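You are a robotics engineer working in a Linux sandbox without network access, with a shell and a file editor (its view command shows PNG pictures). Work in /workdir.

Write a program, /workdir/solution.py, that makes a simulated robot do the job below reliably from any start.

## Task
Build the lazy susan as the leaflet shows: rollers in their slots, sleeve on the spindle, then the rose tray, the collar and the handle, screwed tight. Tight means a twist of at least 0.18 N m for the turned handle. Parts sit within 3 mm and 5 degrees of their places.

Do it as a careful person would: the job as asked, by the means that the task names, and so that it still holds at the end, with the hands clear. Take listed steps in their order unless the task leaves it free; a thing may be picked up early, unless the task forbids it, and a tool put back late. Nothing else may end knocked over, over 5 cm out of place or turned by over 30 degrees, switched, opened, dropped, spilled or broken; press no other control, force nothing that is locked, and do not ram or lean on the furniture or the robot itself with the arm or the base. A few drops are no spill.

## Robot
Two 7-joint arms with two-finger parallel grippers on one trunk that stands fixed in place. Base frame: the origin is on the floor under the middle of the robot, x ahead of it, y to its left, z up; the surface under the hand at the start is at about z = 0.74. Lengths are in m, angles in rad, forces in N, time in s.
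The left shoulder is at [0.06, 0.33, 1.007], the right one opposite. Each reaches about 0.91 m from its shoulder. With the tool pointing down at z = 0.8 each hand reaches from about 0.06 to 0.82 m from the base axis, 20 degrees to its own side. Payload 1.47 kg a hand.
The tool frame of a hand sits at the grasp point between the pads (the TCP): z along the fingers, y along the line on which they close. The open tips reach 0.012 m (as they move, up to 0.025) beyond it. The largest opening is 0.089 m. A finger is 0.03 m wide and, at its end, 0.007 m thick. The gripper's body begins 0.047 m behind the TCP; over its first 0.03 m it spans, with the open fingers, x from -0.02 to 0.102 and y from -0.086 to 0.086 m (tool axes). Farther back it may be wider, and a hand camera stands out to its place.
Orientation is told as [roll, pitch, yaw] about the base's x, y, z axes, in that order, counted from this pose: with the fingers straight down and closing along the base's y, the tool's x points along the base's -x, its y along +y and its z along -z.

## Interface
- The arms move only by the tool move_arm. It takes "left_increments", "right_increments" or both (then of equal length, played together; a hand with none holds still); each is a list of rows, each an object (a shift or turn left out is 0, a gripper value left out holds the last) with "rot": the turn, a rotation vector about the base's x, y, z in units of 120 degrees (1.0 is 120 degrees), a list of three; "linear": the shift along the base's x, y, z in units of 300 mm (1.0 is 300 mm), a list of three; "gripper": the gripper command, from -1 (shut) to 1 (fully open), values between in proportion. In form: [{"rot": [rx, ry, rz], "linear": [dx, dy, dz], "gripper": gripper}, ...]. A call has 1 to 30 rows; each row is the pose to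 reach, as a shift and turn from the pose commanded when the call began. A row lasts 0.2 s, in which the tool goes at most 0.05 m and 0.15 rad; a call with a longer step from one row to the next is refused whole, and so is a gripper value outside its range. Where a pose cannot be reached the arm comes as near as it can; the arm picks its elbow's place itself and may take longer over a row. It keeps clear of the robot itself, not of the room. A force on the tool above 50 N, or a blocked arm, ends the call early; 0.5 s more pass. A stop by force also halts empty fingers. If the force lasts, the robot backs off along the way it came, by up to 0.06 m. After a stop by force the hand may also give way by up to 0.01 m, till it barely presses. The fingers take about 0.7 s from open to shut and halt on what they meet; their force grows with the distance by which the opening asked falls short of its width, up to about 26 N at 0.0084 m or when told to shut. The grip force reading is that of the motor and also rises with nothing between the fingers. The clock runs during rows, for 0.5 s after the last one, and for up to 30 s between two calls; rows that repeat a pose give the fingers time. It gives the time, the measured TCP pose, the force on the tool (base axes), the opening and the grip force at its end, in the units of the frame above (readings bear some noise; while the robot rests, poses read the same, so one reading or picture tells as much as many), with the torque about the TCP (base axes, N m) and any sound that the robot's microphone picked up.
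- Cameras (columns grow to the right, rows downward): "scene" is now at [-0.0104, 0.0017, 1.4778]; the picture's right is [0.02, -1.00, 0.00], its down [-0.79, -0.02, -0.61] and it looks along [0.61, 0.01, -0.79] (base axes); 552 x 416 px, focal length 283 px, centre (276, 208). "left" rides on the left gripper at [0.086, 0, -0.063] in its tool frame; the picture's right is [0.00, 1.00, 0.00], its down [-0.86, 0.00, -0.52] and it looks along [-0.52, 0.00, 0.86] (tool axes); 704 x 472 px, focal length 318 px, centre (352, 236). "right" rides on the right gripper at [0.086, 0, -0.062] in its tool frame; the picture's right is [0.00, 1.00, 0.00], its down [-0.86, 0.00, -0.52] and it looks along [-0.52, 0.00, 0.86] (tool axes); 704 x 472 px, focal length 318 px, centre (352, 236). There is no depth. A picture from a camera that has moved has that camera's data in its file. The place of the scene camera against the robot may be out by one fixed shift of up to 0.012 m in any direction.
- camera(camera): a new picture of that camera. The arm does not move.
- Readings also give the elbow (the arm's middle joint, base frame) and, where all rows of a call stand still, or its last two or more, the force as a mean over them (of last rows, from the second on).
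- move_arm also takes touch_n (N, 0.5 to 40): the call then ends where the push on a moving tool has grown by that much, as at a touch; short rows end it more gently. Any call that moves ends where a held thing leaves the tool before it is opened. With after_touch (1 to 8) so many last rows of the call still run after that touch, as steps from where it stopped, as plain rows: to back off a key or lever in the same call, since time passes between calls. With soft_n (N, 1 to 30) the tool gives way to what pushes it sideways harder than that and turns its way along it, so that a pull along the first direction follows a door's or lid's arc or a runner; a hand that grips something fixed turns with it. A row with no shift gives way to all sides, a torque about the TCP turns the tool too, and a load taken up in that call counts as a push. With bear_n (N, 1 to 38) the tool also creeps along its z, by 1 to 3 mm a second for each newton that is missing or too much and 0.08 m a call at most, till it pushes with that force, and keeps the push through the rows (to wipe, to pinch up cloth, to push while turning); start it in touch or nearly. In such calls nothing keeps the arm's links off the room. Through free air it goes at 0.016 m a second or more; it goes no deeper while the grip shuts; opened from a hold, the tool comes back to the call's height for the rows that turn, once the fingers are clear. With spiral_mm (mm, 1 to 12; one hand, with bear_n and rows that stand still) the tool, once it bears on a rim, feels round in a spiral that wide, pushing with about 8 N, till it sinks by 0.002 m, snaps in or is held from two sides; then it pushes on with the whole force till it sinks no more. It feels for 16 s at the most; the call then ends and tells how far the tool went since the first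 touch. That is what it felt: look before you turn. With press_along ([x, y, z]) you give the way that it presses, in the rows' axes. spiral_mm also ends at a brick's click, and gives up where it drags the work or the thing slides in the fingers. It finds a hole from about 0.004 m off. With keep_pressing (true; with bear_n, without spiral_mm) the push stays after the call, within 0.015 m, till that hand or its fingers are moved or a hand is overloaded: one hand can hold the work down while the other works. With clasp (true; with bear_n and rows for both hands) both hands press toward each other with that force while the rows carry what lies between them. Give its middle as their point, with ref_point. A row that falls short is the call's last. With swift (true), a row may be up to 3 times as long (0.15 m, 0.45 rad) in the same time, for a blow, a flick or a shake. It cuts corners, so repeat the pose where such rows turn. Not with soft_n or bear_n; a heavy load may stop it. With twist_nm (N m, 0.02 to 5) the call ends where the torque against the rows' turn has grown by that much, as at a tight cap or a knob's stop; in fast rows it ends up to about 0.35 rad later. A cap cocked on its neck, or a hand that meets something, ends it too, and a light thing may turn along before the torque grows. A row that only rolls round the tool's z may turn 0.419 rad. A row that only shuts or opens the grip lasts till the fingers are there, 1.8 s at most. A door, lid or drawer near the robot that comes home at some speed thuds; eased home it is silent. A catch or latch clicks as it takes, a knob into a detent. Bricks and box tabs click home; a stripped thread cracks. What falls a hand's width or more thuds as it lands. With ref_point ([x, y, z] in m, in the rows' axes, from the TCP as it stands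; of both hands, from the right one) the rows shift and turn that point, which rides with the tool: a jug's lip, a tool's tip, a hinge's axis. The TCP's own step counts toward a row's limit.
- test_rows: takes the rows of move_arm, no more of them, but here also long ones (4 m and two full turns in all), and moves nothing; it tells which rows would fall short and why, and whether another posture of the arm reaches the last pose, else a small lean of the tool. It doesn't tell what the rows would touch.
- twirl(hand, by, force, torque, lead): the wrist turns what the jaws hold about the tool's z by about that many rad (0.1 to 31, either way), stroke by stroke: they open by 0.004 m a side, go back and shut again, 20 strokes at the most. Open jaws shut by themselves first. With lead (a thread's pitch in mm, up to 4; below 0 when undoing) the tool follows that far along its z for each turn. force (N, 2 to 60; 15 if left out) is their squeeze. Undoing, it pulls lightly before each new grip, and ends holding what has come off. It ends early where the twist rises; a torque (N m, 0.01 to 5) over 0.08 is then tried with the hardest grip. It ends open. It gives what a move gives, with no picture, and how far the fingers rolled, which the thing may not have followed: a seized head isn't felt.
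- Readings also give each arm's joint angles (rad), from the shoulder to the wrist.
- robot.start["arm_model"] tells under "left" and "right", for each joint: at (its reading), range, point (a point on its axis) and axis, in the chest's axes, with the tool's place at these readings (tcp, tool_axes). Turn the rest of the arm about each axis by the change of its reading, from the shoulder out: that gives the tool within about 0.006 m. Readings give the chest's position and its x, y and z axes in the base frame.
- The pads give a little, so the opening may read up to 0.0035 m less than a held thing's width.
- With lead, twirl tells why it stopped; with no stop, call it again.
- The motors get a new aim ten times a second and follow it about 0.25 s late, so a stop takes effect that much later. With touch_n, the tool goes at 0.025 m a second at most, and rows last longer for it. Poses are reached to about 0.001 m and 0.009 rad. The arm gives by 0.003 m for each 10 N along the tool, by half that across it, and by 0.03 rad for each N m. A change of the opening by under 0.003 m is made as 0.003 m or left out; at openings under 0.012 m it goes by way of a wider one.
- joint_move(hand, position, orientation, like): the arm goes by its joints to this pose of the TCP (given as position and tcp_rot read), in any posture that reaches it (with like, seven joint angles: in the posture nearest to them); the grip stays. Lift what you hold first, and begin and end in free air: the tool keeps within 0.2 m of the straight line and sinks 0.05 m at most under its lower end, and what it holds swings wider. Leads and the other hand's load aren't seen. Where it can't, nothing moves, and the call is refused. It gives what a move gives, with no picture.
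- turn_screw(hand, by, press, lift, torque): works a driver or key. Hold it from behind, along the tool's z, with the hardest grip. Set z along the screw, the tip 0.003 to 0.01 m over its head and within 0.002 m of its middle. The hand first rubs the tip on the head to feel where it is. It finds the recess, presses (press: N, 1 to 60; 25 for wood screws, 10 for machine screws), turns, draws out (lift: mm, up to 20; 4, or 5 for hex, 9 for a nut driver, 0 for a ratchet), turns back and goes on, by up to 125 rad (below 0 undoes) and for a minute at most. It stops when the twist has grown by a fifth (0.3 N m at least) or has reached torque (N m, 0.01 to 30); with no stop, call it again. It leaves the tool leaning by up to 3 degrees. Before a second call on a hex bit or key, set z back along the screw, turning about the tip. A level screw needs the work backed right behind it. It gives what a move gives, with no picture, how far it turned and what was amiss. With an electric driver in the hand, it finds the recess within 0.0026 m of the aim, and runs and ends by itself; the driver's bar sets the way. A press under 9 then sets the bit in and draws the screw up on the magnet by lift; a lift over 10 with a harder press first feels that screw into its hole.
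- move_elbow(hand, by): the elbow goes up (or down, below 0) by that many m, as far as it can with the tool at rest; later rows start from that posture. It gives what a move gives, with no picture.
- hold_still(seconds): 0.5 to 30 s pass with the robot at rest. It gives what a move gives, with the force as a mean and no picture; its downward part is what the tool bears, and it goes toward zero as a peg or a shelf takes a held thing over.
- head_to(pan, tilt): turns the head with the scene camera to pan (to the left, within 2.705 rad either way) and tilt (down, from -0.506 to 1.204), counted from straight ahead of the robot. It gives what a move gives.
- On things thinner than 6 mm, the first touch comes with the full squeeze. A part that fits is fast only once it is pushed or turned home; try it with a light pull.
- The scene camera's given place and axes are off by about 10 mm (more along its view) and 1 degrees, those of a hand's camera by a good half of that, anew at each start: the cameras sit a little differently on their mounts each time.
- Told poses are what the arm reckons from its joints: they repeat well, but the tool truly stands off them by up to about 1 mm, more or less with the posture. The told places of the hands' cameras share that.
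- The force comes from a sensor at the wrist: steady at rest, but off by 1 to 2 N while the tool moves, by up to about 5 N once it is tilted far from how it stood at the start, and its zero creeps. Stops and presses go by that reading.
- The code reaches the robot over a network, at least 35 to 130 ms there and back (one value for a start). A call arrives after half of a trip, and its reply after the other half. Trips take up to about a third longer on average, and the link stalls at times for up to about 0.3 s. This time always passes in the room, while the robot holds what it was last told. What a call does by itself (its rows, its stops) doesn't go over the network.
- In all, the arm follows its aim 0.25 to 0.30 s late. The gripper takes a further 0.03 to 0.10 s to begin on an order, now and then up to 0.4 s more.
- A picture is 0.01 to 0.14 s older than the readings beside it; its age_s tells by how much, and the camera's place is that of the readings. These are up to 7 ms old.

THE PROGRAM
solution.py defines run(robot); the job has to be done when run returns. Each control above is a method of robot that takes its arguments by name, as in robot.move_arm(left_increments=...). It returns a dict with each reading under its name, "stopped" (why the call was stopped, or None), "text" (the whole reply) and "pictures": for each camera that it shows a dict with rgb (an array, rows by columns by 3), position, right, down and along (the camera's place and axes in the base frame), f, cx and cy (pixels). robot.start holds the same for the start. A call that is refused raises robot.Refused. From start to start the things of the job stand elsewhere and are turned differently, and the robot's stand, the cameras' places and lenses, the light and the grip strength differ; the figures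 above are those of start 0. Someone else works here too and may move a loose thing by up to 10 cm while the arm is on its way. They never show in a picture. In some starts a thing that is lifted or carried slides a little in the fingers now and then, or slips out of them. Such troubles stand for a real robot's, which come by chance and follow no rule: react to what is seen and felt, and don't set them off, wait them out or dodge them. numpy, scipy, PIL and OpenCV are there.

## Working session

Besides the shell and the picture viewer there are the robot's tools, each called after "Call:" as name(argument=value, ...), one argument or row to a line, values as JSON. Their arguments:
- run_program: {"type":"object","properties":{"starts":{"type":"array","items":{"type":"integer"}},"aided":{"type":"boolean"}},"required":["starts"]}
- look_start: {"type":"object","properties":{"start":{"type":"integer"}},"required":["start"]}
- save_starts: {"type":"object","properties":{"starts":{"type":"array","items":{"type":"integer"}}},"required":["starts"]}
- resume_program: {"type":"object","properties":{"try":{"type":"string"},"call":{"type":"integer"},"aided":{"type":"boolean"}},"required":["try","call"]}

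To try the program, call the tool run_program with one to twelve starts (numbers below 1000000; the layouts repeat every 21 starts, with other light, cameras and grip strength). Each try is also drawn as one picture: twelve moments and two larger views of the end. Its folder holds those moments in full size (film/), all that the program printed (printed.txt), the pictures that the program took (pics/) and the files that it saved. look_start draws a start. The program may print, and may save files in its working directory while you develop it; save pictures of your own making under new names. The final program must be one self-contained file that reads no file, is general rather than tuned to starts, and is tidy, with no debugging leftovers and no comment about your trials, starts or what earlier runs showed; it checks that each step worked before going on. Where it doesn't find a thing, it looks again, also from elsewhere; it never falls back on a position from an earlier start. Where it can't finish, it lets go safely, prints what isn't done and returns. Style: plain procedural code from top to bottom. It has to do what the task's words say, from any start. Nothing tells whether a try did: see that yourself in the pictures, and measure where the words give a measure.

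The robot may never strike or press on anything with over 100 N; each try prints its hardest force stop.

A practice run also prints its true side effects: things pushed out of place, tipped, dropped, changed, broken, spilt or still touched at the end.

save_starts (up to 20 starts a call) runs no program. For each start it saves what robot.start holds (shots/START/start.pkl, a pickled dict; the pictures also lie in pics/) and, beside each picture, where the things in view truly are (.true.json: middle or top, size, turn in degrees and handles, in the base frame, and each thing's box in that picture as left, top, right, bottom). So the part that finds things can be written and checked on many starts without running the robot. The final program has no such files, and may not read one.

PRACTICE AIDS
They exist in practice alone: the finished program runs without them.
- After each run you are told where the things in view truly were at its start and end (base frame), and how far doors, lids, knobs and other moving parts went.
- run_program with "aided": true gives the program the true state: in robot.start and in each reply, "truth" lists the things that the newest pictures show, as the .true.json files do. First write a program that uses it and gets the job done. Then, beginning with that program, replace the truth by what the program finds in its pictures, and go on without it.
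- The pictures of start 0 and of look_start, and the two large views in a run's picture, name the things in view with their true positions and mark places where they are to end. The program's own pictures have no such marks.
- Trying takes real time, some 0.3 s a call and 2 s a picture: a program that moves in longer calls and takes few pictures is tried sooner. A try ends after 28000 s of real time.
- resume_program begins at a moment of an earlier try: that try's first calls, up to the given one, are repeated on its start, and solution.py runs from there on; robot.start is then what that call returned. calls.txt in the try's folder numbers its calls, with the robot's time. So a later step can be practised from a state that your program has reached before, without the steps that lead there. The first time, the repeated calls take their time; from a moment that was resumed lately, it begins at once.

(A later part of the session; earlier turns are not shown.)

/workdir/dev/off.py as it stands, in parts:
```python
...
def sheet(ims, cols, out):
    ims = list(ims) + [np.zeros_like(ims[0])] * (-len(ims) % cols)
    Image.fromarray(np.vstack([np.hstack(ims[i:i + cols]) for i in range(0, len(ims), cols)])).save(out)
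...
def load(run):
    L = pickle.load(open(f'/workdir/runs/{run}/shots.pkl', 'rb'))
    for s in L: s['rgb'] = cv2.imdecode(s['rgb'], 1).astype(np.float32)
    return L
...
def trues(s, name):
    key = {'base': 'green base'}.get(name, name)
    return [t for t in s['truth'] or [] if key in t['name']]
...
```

Call:
run_program(
  starts=[1,2,3,4,5,6,7,8,9,10,11,12],
  aided=true,
)

```text
start 1: the program ran to its end; ended at 688 s after 356 calls; force stops 0; side effects: none; picture: runs/015_start1/film.png
truly, at the start (base frame, m): round green base middle [0.573, 0.099, 0.794], turned -90.0 degrees; black roller middle [0.523, -0.101, 0.765], turned 180.0 degrees; black roller middle [0.588, -0.101, 0.765], turned 180.0 degrees; black roller middle [0.653, -0.101, 0.765], turned 180.0 degrees; brass sleeve middle [0.742, 0.009, 0.772], turned -11.0 degrees; rose tray middle [0.589, 0.385, 0.765], turned -133.0 degrees; brass collar middle [0.545, -0.05, 0.75], turned -2.0 degrees; turned handle middle [0.547, -0.296, 0.76], turned -37.0 degrees; lazy susan project board middle [0.608, 0.099, 0.754], turned -90.0 degrees
truly, at the end (base frame, m): rose tray middle [0.572, 0.1, 0.801], turned 169.0 degrees; brass collar middle [0.572, 0.099, 0.826], turned 20.0 degrees; turned handle middle [0.572, 0.099, 0.861], turned 126.0 degrees

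start 2: the program ran to its end; ended at 706 s after 361 calls; force stops 0; side effects: none; picture: runs/015_start2/film.png
truly, at the start (base frame, m): round green base middle [0.584, 0.215, 0.794], turned -9.0 degrees; black roller middle [0.522, 0.007, 0.765], turned -178.0 degrees; black roller middle [0.587, 0.009, 0.765], turned -178.0 degrees; black roller middle [0.652, 0.011, 0.765], turned -178.0 degrees; brass sleeve middle [0.7, 0.058, 0.772], turned 115.0 degrees; rose tray middle [0.586, 0.504, 0.765], turned 179.0 degrees; brass collar middle [0.524, 0.063, 0.75], turned 1.0 degrees; turned handle middle [0.465, 0.059, 0.764], turned 86.0 degrees; lazy susan project board middle [0.601, 0.209, 0.754], turned -88.0 degrees
truly, at the end (base frame, m): rose tray middle [0.582, 0.214, 0.801], turned 144.0 degrees; brass collar middle [0.582, 0.215, 0.826], turned 34.0 degrees; turned handle middle [0.582, 0.214, 0.861], turned -13.0 degrees

start 3: the program ran to its end; ended at 746 s after 393 calls; force stops 0; side effects: none; picture: runs/015_start3/film.png
truly, at the start (base frame, m): round green base middle [0.655, 0.214, 0.794], turned -11.0 degrees; black roller middle [0.565, 0.005, 0.765], turned -180.0 degrees; black roller middle [0.63, 0.005, 0.765], turned -180.0 degrees; black roller middle [0.695, 0.005, 0.765], turned -180.0 degrees; brass sleeve middle [0.706, 0.05, 0.772], turned 15.0 degrees; rose tray middle [0.611, 0.475, 0.765], turned -3.0 degrees; brass collar middle [0.581, -0.063, 0.75], turned -72.0 degrees; turned handle middle [0.645, -0.1, 0.764], turned 137.0 degrees; lazy susan project board middle [0.65, 0.205, 0.754], turned -90.0 degrees
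truly, at the end (base frame, m): rose tray middle [0.654, 0.213, 0.801], turned -34.0 degrees; brass collar middle [0.654, 0.213, 0.826], turned -76.0 degrees; turned handle middle [0.654, 0.213, 0.861], turned 151.0 degrees

start 4: the program ran to its end; ended at 765 s after 373 calls; force stops 0; side effects: none; picture: runs/015_start4/film.png
truly, at the start (base frame, m): round green base middle [0.573, 0.11, 0.794], turned -89.0 degrees; black roller middle [0.528, -0.091, 0.765], turned -179.0 degrees; black roller middle [0.593, -0.09, 0.765], turned -179.0 degrees; black roller middle [0.658, -0.089, 0.765], turned -179.0 degrees; brass sleeve middle [0.726, -0.062, 0.772], turned 80.0 degrees; rose tray middle [0.556, 0.358, 0.765], turned 6.0 degrees; brass collar middle [0.591, -0.185, 0.75], turned -104.0 degrees; turned handle middle [0.528, -0.289, 0.76], turned -125.0 degrees; lazy susan project board middle [0.608, 0.11, 0.754], turned -89.0 degrees
truly, at the end (base frame, m): rose tray middle [0.575, 0.107, 0.801], turned 5.0 degrees; brass collar middle [0.574, 0.107, 0.826], turned -47.0 degrees; turned handle middle [0.574, 0.107, 0.861], turned 156.0 degrees

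start 5: the program ran to its end; ended at 684 s after 358 calls; force stops 0; side effects: none; picture: runs/015_start5/film.png
truly, at the start (base frame, m): round green base middle [0.565, 0.155, 0.794], turned -90.0 degrees; black roller middle [0.515, -0.045, 0.765], turned -180.0 degrees; black roller middle [0.58, -0.045, 0.765], turned -180.0 degrees; black roller middle [0.645, -0.045, 0.765], turned -180.0 degrees; brass sleeve middle [0.713, 0.151, 0.772], turned 68.0 degrees; rose tray middle [0.533, 0.437, 0.765], turned -178.0 degrees; brass collar middle [0.594, 0.015, 0.75], turned 89.0 degrees; turned handle middle [0.538, -0.133, 0.764], turned -168.0 degrees; lazy susan project board middle [0.6, 0.155, 0.754], turned -90.0 degrees
truly, at the end (base frame, m): rose tray middle [0.566, 0.153, 0.801], turned 125.0 degrees; brass collar middle [0.566, 0.154, 0.826], turned 96.0 degrees; turned handle middle [0.566, 0.154, 0.861], turned 179.0 degrees

start 6: the program ran to its end; ended at 630 s after 288 calls; force stops 0; side effects: none; picture: runs/015_start6/film.png
truly, at the start (base frame, m): round green base middle [0.576, 0.143, 0.794], turned -89.0 degrees; black roller middle [0.529, -0.057, 0.765], turned -179.0 degrees; black roller middle [0.594, -0.057, 0.765], turned -179.0 degrees; black roller middle [0.659, -0.056, 0.765], turned -179.0 degrees; brass sleeve middle [0.725, -0.087, 0.772], turned 14.0 degrees; rose tray middle [0.54, 0.419, 0.765], turned -167.0 degrees; brass collar middle [0.497, -0.008, 0.75], turned 157.0 degrees; turned handle middle [0.591, -0.207, 0.777], turned 91.0 degrees; lazy susan project board middle [0.611, 0.144, 0.754], turned -89.0 degrees
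truly, at the end (base frame, m): rose tray middle [0.574, 0.143, 0.801], turned -171.0 degrees; brass collar middle [0.574, 0.142, 0.826], turned 135.0 degrees; turned handle middle [0.575, 0.142, 0.861], turned 162.0 degrees

start 7: the program ran to its end; ended at 778 s after 388 calls; force stops 0; side effects: none; picture: runs/015_start7/film.png
truly, at the start (base frame, m): round green base middle [0.615, 0.105, 0.794], turned -90.0 degrees; black roller middle [0.565, -0.095, 0.765], turned -180.0 degrees; black roller middle [0.63, -0.095, 0.765], turned -180.0 degrees; black roller middle [0.695, -0.095, 0.765], turned -180.0 degrees; brass sleeve middle [0.769, 0.116, 0.772], turned 35.0 degrees; rose tray middle [0.557, 0.397, 0.765], turned 2.0 degrees; brass collar middle [0.653, -0.163, 0.75], turned -18.0 degrees; turned handle middle [0.592, -0.248, 0.764], turned -112.0 degrees; lazy susan project board middle [0.65, 0.105, 0.754], turned -90.0 degrees
truly, at the end (base frame, m): rose tray middle [0.616, 0.105, 0.801], turned -17.0 degrees; brass collar middle [0.616, 0.105, 0.826], turned -82.0 degrees; turned handle middle [0.616, 0.106, 0.861], turned -69.0 degrees

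start 8: the program ran to its end; ended at 719 s after 363 calls; force stops 0; side effects: none; picture: runs/015_start8/film.png
truly, at the start (base frame, m): round green base middle [0.615, 0.105, 0.794], turned -90.0 degrees; black roller middle [0.565, -0.095, 0.765], turned -180.0 degrees; black roller middle [0.63, -0.095, 0.765], turned -180.0 degrees; black roller middle [0.695, -0.095, 0.765], turned -180.0 degrees; brass sleeve middle [0.777, -0.147, 0.772], turned -14.0 degrees; rose tray middle [0.564, 0.401, 0.765], turned -168.0 degrees; brass collar middle [0.572, -0.04, 0.75], turned -41.0 degrees; turned handle middle [0.539, -0.313, 0.755], turned -62.0 degrees; lazy susan project board middle [0.65, 0.105, 0.754], turned -90.0 degrees
truly, at the end (base frame, m): rose tray middle [0.613, 0.107, 0.801], turned 133.0 degrees; brass collar middle [0.614, 0.108, 0.826], turned 20.0 degrees; turned handle middle [0.614, 0.107, 0.861], turned -10.0 degrees

start 9: the program ran to its end; ended at 686 s after 336 calls; force stops 0; side effects: none; picture: runs/015_start9/film.png
truly, at the start (base frame, m): round green base middle [0.574, 0.149, 0.794], turned -90.0 degrees; black roller middle [0.524, -0.051, 0.765], turned 180.0 degrees; black roller middle [0.589, -0.051, 0.765], turned 180.0 degrees; black roller middle [0.654, -0.051, 0.765], turned 180.0 degrees; brass sleeve middle [0.659, 0.024, 0.772], turned -84.0 degrees; rose tray middle [0.598, 0.429, 0.765], turned -119.0 degrees; brass collar middle [0.568, -0.131, 0.75], turned -80.0 degrees; turned handle middle [0.542, -0.208, 0.764], turned 162.0 degrees; lazy susan project board middle [0.609, 0.149, 0.754], turned -90.0 degrees; yellow t-shirt middle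 [0.889, 0.307, 0.775], its own corners (two of the hem, then the upper outer ends) [[0.913, 0.247, 0.741], [0.866, 0.297, 0.741], [0.899, 0.412, 0.741], [0.928, 0.331, 0.741]], the middle of its top edge [0.91, 0.322, 0.817], 17% lying open
truly, at the end (base frame, m): rose tray middle [0.575, 0.148, 0.801], turned -131.0 degrees; brass collar middle [0.574, 0.149, 0.826], turned -81.0 degrees; turned handle middle [0.574, 0.148, 0.861], turned -176.0 degrees

start 10: the program ran to its end; ended at 1060 s after 707 calls; force stops 0; side effects: none; picture: runs/015_start10/film.png
truly, at the start (base frame, m): round green base middle [0.565, 0.255, 0.794], turned -90.0 degrees; black roller middle [0.515, 0.055, 0.765], turned 180.0 degrees; black roller middle [0.58, 0.055, 0.765], turned 180.0 degrees; black roller middle [0.645, 0.055, 0.765], turned 180.0 degrees; brass sleeve middle [0.655, 0.01, 0.772], turned 5.0 degrees; rose tray middle [0.53, 0.523, 0.765], turned 75.0 degrees; brass collar middle [0.594, -0.139, 0.749], turned -48.0 degrees; turned handle middle [0.593, -0.05, 0.764], turned -111.0 degrees; lazy susan project board middle [0.6, 0.255, 0.754], turned -90.0 degrees
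truly, at the end (base frame, m): round green base middle [0.565, 0.254, 0.794], turned -88.0 degrees; rose tray middle [0.565, 0.255, 0.801], turned 22.0 degrees; brass collar middle [0.566, 0.254, 0.826], turned 89.0 degrees; turned handle middle [0.779, -0.011, 0.767], turned -66.0 degrees
Not done: handle

start 11: the program ran to its end; ended at 775 s after 358 calls; force stops 0; side effects: none; picture: runs/015_start11/film.png
truly, at the start (base frame, m): round green base middle [0.667, 0.051, 0.794], turned -90.0 degrees; black roller middle [0.618, -0.149, 0.765], turned 180.0 degrees; black roller middle [0.683, -0.149, 0.765], turned 180.0 degrees; black roller middle [0.748, -0.149, 0.765], turned 180.0 degrees; brass sleeve middle [0.797, -0.222, 0.772], turned 142.0 degrees; rose tray middle [0.706, 0.35, 0.765], turned -67.0 degrees; brass collar middle [0.604, -0.343, 0.749], turned -166.0 degrees; turned handle middle [0.713, -0.223, 0.764], turned -8.0 degrees; lazy susan project board middle [0.702, 0.051, 0.754], turned -90.0 degrees
truly, at the end (base frame, m): rose tray middle [0.668, 0.051, 0.801], turned -119.0 degrees; brass collar middle [0.667, 0.051, 0.826], turned -107.0 degrees; turned handle middle [0.668, 0.051, 0.861], turned 93.0 degrees

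start 12: the program ran to its end; ended at 711 s after 341 calls; force stops 0; side effects: none; picture: runs/015_start12/film.png
truly, at the start (base frame, m): round green base middle [0.618, 0.164, 0.794], turned -89.0 degrees; black roller middle [0.571, -0.036, 0.765], turned -179.0 degrees; black roller middle [0.636, -0.036, 0.765], turned -179.0 degrees; black roller middle [0.701, -0.035, 0.765], turned -179.0 degrees; brass sleeve middle [0.789, -0.128, 0.772], turned 135.0 degrees; rose tray middle [0.613, 0.459, 0.765], turned 62.0 degrees; brass collar middle [0.5, 0.004, 0.748], turned -61.0 degrees; turned handle middle [0.589, -0.104, 0.764], turned -62.0 degrees
truly, at the end (base frame, m): rose tray middle [0.62, 0.162, 0.801], turned 59.0 degrees; brass collar middle [0.62, 0.162, 0.826], turned -6.0 degrees; turned handle middle [0.62, 0.162, 0.861], turned -86.0 degrees
```

```bash
cd /workdir; ./lg runs/015_start10 230 | sed -n '/PLAN call [0-9]* collar/,$p'; for n in 1 2 3 4 5 6 7 8 9 11 12; do echo == $n $(grep -c PLAN runs/015_start$n/log.txt) plans; grep "FAILED\|SEARCH\|REFUSED\|TIGHT\|Trace" runs/015_start$n/log.txt | cut -c1-100 | sed 's/REFUSED [0-9]*/REFUSED/' | sort | uniq -c; done
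```

```text
PLAN call 238 collar [ 594.4 -139.6  748.9] az-89 tilt17.2 q0.93 o0.89 -> ('right', 'collar [-0.1  0.  21.9] az0 tilt165.0', 'cost0.56', 'tilt2')
  picked
  hold pic 44 collar [-0.1  0.  21.9] az0 tilt165.0 -> collar [-0.2  0.  22.6] az0 tilt165.0 q0.91 o0.00 world collar [565.7 253.1 864.3] az124 tilt0.2 q0.91 o0.00  TRUE [566, 253, 865] y89 t0
  work_in collar [565.4 253.5 825. ] az0 tilt0.0 drop None tcp [561.7 249.2 846.9] tilt15
  in
  found tray pic 46 ['tray [565.4 254.6 800.2] az77 tilt0.2 q0.83 o0.78']  TRUE [565, 255, 801] y22 t0
  found collar pic 46 ['collar [565.6 253.1 825.1] az-151 tilt0.0 q0.81 o0.00']  TRUE [566, 254, 826] y89 t0
PLAN call 266 handle [592.8 -49.7 764.1] az69 tilt83.1 q0.84 o0.71 -> ('left', 'handle [-3.5  0.  28.1] az180 tilt150.0', 'cost0.86', 'tilt54')
  LAST LOOK FAILED
  PICK FAILED
  found handle pic 49 ['handle [598.5 -52.2 763.8] az66 tilt82.5 q0.85 o0.72']  TRUE [598, -52, 764] y-45 t83
PLAN call 283 handle [598.5 -52.2 763.8] az66 tilt82.5 q0.85 o0.72 -> ('left', 'handle [-3.5  0.  28.1] az180 tilt150.0', 'cost0.86', 'tilt54')
  picked
  found handle pic 51 ['handle [735.2  51.4 764.5] az-91 tilt76.5 q0.57 o0.31']  TRUE [779, -11, 767] y-66 t125
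  found handle pic 53 []  TRUE [779, -11, 767] y-66 t125
SEARCH ['handle'] [0.7352 0.0514 0.7645]
  found handle pic 55 []  TRUE [779, -11, 767] y-66 t125
  found handle pic 57 []  TRUE [779, -11, 767] y-66 t125
  found handle pic 59 ['handle [777.4  47.8 794.9] az115 tilt86.8 q0.49 o0.32']  TRUE [779, -11, 767] y-66 t125
  found handle pic 61 []  TRUE [779, -11, 767] y-66 t125
SEARCH ['handle'] [0.7774 0.0478 0.7949]
  found handle pic 63 []  TRUE [779, -11, 767] y-66 t125
  found handle pic 65 []  TRUE [779, -11, 767] y-66 t125
  found handle pic 67 ['handle [778.2  39.4 792.6] az121 tilt92.3 q0.50 o0.26']  TRUE [779, -11, 767] y-66 t125
  found handle pic 69 []  TRUE [779, -11, 767] y-66 t125
SEARCH ['handle'] [0.7782 0.0394 0.7926]
  found handle pic 71 []  TRUE [779, -11, 767] y-66 t125
  found handle pic 73 []  TRUE [779, -11, 767] y-66 t125
  found handle pic 75 []  TRUE [779, -11, 767] y-66 t125
  found handle pic 77 []  TRUE [779, -11, 767] y-66 t125
  found tray pic 79 ['tray [565.1 254.3 800.6] az-168 tilt0.3 q0.69 o0.73']  TRUE [565, 255, 801] y22 t0
  found handle pic 79 []  TRUE [779, -11, 767] y-66 t125
  found handle pic 81 []  TRUE [779, -11, 767] y-66 t125
  found handle pic 83 []  TRUE [779, -11, 767] y-66 t125
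  found handle pic 85 []  TRUE [779, -11, 767] y-66 t125
  found handle pic 87 []  TRUE [779, -11, 767] y-66 t125
  found handle pic 89 []  TRUE [779, -11, 767] y-66 t125
  found tray pic 91 ['tray [565.1 254.3 800.7] az-126 tilt0.2 q0.76 o0.74']  TRUE [565, 255, 801] y22 t0
  found handle pic 91 []  TRUE [779, -11, 767] y-66 t125
SEARCH ['handle'] [0.5648 0.2553 0.7695]
  found tray pic 93 ['tray [565.8 254.6 796.5] az-165 tilt2.6 q0.54 o0.73']  TRUE [565, 255, 801] y22 t0
  found handle pic 93 ['handle [747.8  17.6 770.6] az141 tilt2.3 q0.69 o0.25']  TRUE [779, -11, 767] y-66 t125
  found handle pic 95 []  TRUE [779, -11, 767] y-66 t125
SEARCH ['handle'] [0.7478 0.0176 0.7706]
  found handle pic 97 []  TRUE [779, -11, 767] y-66 t125
  found handle pic 99 []  TRUE [779, -11, 767] y-66 t125
  found handle pic 101 []  TRUE [779, -11, 767] y-66 t125
  found handle pic 103 []  TRUE [779, -11, 767] y-66 t125
  found tray pic 105 ['tray [565.  254.5 800.7] az-152 tilt0.2 q0.75 o0.73']  TRUE [565, 255, 801] y22 t0
  found handle pic 105 []  TRUE [779, -11, 767] y-66 t125
  found handle pic 107 []  TRUE [779, -11, 767] y-66 t125
  found handle pic 109 []  TRUE [779, -11, 767] y-66 t125
  found handle pic 111 []  TRUE [779, -11, 767] y-66 t125
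  found handle pic 113 []  TRUE [779, -11, 767] y-66 t125
  found handle pic 115 []  TRUE [779, -11, 767] y-66 t125
  found tray pic 117 ['tray [565.1 254.4 800.8] az-115 tilt0.3 q0.76 o0.74']  TRUE [565, 255, 801] y22 t0
  found handle pic 117 []  TRUE [779, -11, 767] y-66 t125
SEARCH ['handle'] [0.565  0.2538 0.7695]
  found tray pic 119 ['tray [564.9 254.6 800.8] az-160 tilt0.3 q0.73 o0.74']  TRUE [565, 255, 801] y22 t0
  found handle pic 119 ['handle [767.4  -8.8 759.2] az112 tilt77.2 q0.61 o0.31']  TRUE [779, -11, 767] y-66 t125
  found handle pic 121 []  TRUE [779, -11, 767] y-66 t125
SEARCH ['handle'] [ 0.7674 -0.0088  0.7592]
  found handle pic 123 []  TRUE [779, -11, 767] y-66 t125
  found handle pic 125 []  TRUE [779, -11, 767] y-66 t125
  found handle pic 127 []  TRUE [779, -11, 767] y-66 t125
  found handle pic 129 []  TRUE [779, -11, 767] y-66 t125
  found tray pic 131 []  TRUE [565, 255, 801] y22 t0
  found handle pic 131 []  TRUE [779, -11, 767] y-66 t125
  found handle pic 133 []  TRUE [779, -11, 767] y-66 t125
  found handle pic 135 []  TRUE [779, -11, 767] y-66 t125
  found handle pic 137 []  TRUE [779, -11, 767] y-66 t125
  found handle pic 139 []  TRUE [779, -11, 767] y-66 t125
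  found handle pic 141 []  TRUE [779, -11, 767] y-66 t125
  found tray pic 143 ['tray [565.4 254.6 800.6] az104 tilt0.1 q0.78 o0.72']  TRUE [565, 255, 801] y22 t0
  found handle pic 143 []  TRUE [779, -11, 767] y-66 t125
SEARCH ['handle'] [0.5651 0.2537 0.7695]
  found tray pic 145 ['tray [565.2 254.3 800.9] az-94 tilt0.2 q0.70 o0.75']  TRUE [565, 255, 801] y22 t0
  found handle pic 145 []  TRUE [779, -11, 767] y-66 t125
  found tray pic 147 ['tray [565.1 254.5 800.6] az-140 tilt0.3 q0.71 o0.74']  TRUE [565, 255, 801] y22 t0
  found handle pic 147 []  TRUE [779, -11, 767] y-66 t125
  found handle pic 149 []  TRUE [779, -11, 767] y-66 t125
  found handle pic 151 []  TRUE [779, -11, 767] y-66 t125
  found handle pic 153 []  TRUE [779, -11, 767] y-66 t125
  found handle pic 155 []  TRUE [779, -11, 767] y-66 t125
  found handle pic 157 []  TRUE [779, -11, 767] y-66 t125
  found handle pic 159 []  TRUE [779, -11, 767] y-66 t125
  found handle pic 161 []  TRUE [779, -11, 767] y-66 t125
  found handle pic 163 []  TRUE [779, -11, 767] y-66 t125
END real 1120s sim 1060s calls 707 ['roller [627.2 254.  766.5] az0 tilt90.0', 'roller [534.1 307.4 766.5] az120 tilt90.0', 'roller [534.3 200.1 766.5] az-120 tilt90.0', 'sleeve [565.6 253.6 795.2] az59 tilt0.0 q0.93 o0.00', 'tray
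== 1 9 plans
      1   TIGHT [-0.05, -0.01, 0.29]
== 2 9 plans
      1   TIGHT [0.11, 0.02, 0.28]
== 3 12 plans
      2   LAST LOOK FAILED
      3   PICK FAILED
      1   TIGHT [0.12, 0.01, 0.3]
== 4 9 plans
      1   PICK FAILED
      1   TIGHT [0.0, 0.03, 0.3]
      1 SEARCH ['tray'] [0.572  0.1086 0.8   ]
== 5 10 plans
      1   LAST LOOK FAILED
      1   PICK FAILED
      1   TIGHT [-0.06, 0.04, 0.34]
== 6 7 plans
      1   TIGHT [0.0, -0.1, 0.29]
      1 SEARCH ['tray'] [0.5757 0.1441 0.8013]
== 7 8 plans
      1   TIGHT [0.08, 0.01, 0.31]
      1 SEARCH ['handle'] [0.6148 0.1045 0.7698]
== 8 9 plans
      1   TIGHT [0.0, 0.09, 0.28]
== 9 9 plans
      1   LAST LOOK FAILED
      1   PICK FAILED
      1   TIGHT [-0.04, 0.07, 0.28]
      1 SEARCH ['tray'] [0.5741 0.1485 0.8006]
== 11 10 plans
      1   LAST LOOK FAILED
      2   PICK FAILED
      1   REFUSED joint_move it found no way there; nothing moved
      1   TIGHT [-0.01, -0.01, 0.3]
== 12 9 plans
      1   LAST LOOK FAILED
      1   PICK FAILED
      1   TIGHT [-0.02, 0.1, 0.3]
```

```bash
cd /workdir && sed -n '/PLAN call 283/,/found handle pic 51/p' runs/015_start10/log.txt | cut -c1-250; cat > /tmp/a.py <<'E'
exec(open('/workdir/dev/off.py').read())
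L=load('015_start10')
ims=[L[k]['rgb'].astype(np.uint8) for k in (50,51,52,53)]
sheet(ims,2,'/workdir/v/a.png')
print(trues(L[51],'handle'))
E
python3 /tmp/a.py
```

```text
PLAN call 283 handle [598.5 -52.2 763.8] az66 tilt82.5 q0.85 o0.72 -> ('left', 'handle [-3.5  0.  28.1] az180 tilt150.0 q0.00 o0.00', 'cost0.86', 'tilt54')
    . 284 move_ l t447 [ 578.3 -114.2  908.5] F [0.4, 0.6, 0.0] T [-0.09, 0.06, -0.01] w 0.0888   
    . 285 joint l t450 [603.3 -31.8 997.3] F [0.5, 0.3, 0.2] T [0.01, 0.0, -0.08] w 0.0888   
    . 286 move_ l t451 [602.4 -32.4 882.6] F [0.5, 0.2, 0.9] T [0.08, -0.01, -0.09] w 0.0888   
    . 287 move_ l t452 [602.7 -31.9 883.4] F [0.6, 0.2, 0.9] T [0.09, -0.01, -0.09] w 0.0529   
    . 288 move_ l t455 [590.8 -26.3 831.7] F [0.5, 0.4, 1.2] T [0.11, -0.01, -0.08] w 0.0529 {'touch_n': 6}  
    . pic 50 left call 290
  refit handle [598.5 -52.2 763.8] az66 tilt82.5 q0.85 o0.72 -> handle [598.2 -52.3 763.8] az67 tilt82.5 q0.88 o0.72  TRUE [598, -52, 764] y-45 t83
    . 291 move_ l t458 [596.6 -29.8 806.7] F [0.5, 0.4, 1.1] T [0.09, -0.02, -0.08] w 0.0529 {'touch_n': 4}  
    . 292 move_ l t460 [602.4 -32.3 782.5] F [0.5, 0.3, 0.5] T [0.05, -0.01, -0.08] w 0.0529 {'touch_n': 4}  
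    . 293 move_ l t461 [602.7 -32.6 783.4] F [-0.2, 0.3, 2.8] T [0.06, 0.0, -0.07] w 0.0392   
    . 294 move_ l t464 [602.6 -32.2 883.2] F [0.6, 0.4, 0.2] T [0.02, 0.0, -0.09] w 0.0392   
  picked
    . 295 move_ l t466 [ 602.7  -32.5 1031.7] F [0.6, 0.2, 0.6] T [0.05, 0.0, -0.09] w 0.0  STOP stopped in row 4 (left hand): the held thing left the tool; the commanded pose is now the measured one 
    . 296 joint l t467 [ 603.6  -31.5 1031.5] F [0.2, 1.2, 0.5] T [-0.03, -0.03, -0.02] w 0.0  STOP stopped (left hand): the held thing left the tool; the commanded pose is now the measured one 
    . 297 joint l t469 [602.6 -93.6 930.2] F [0.6, 0.3, 0.3] T [-0.05, 0.08, 0.0] w 0.0   
    . 298 move_ l t471 [603.  -93.7 898.3] F [0.8, 0.3, 0.2] T [-0.05, 0.11, 0.0] w 0.0   
    . 299 move_ l t473 [603.  -93.5 897.1] F [0.5, 0.2, 0.1] T [-0.04, 0.07, 0.0] w 0.0888   
    . pic 51 left call 301
  found handle pic 51 ['handle [735.2  51.4 764.5] az-91 tilt76.5 q0.57 o0.31']  TRUE [779, -11, 767] y-66 t125
[{'name': 'turned handle', 'centre': [0.779, -0.011, 0.767], 'size': [0.04, 0.04, 0.062], 'yaw': -66.0, 'tilt': 125, 'foot_top_z': [0.727, 0.808]}]
```

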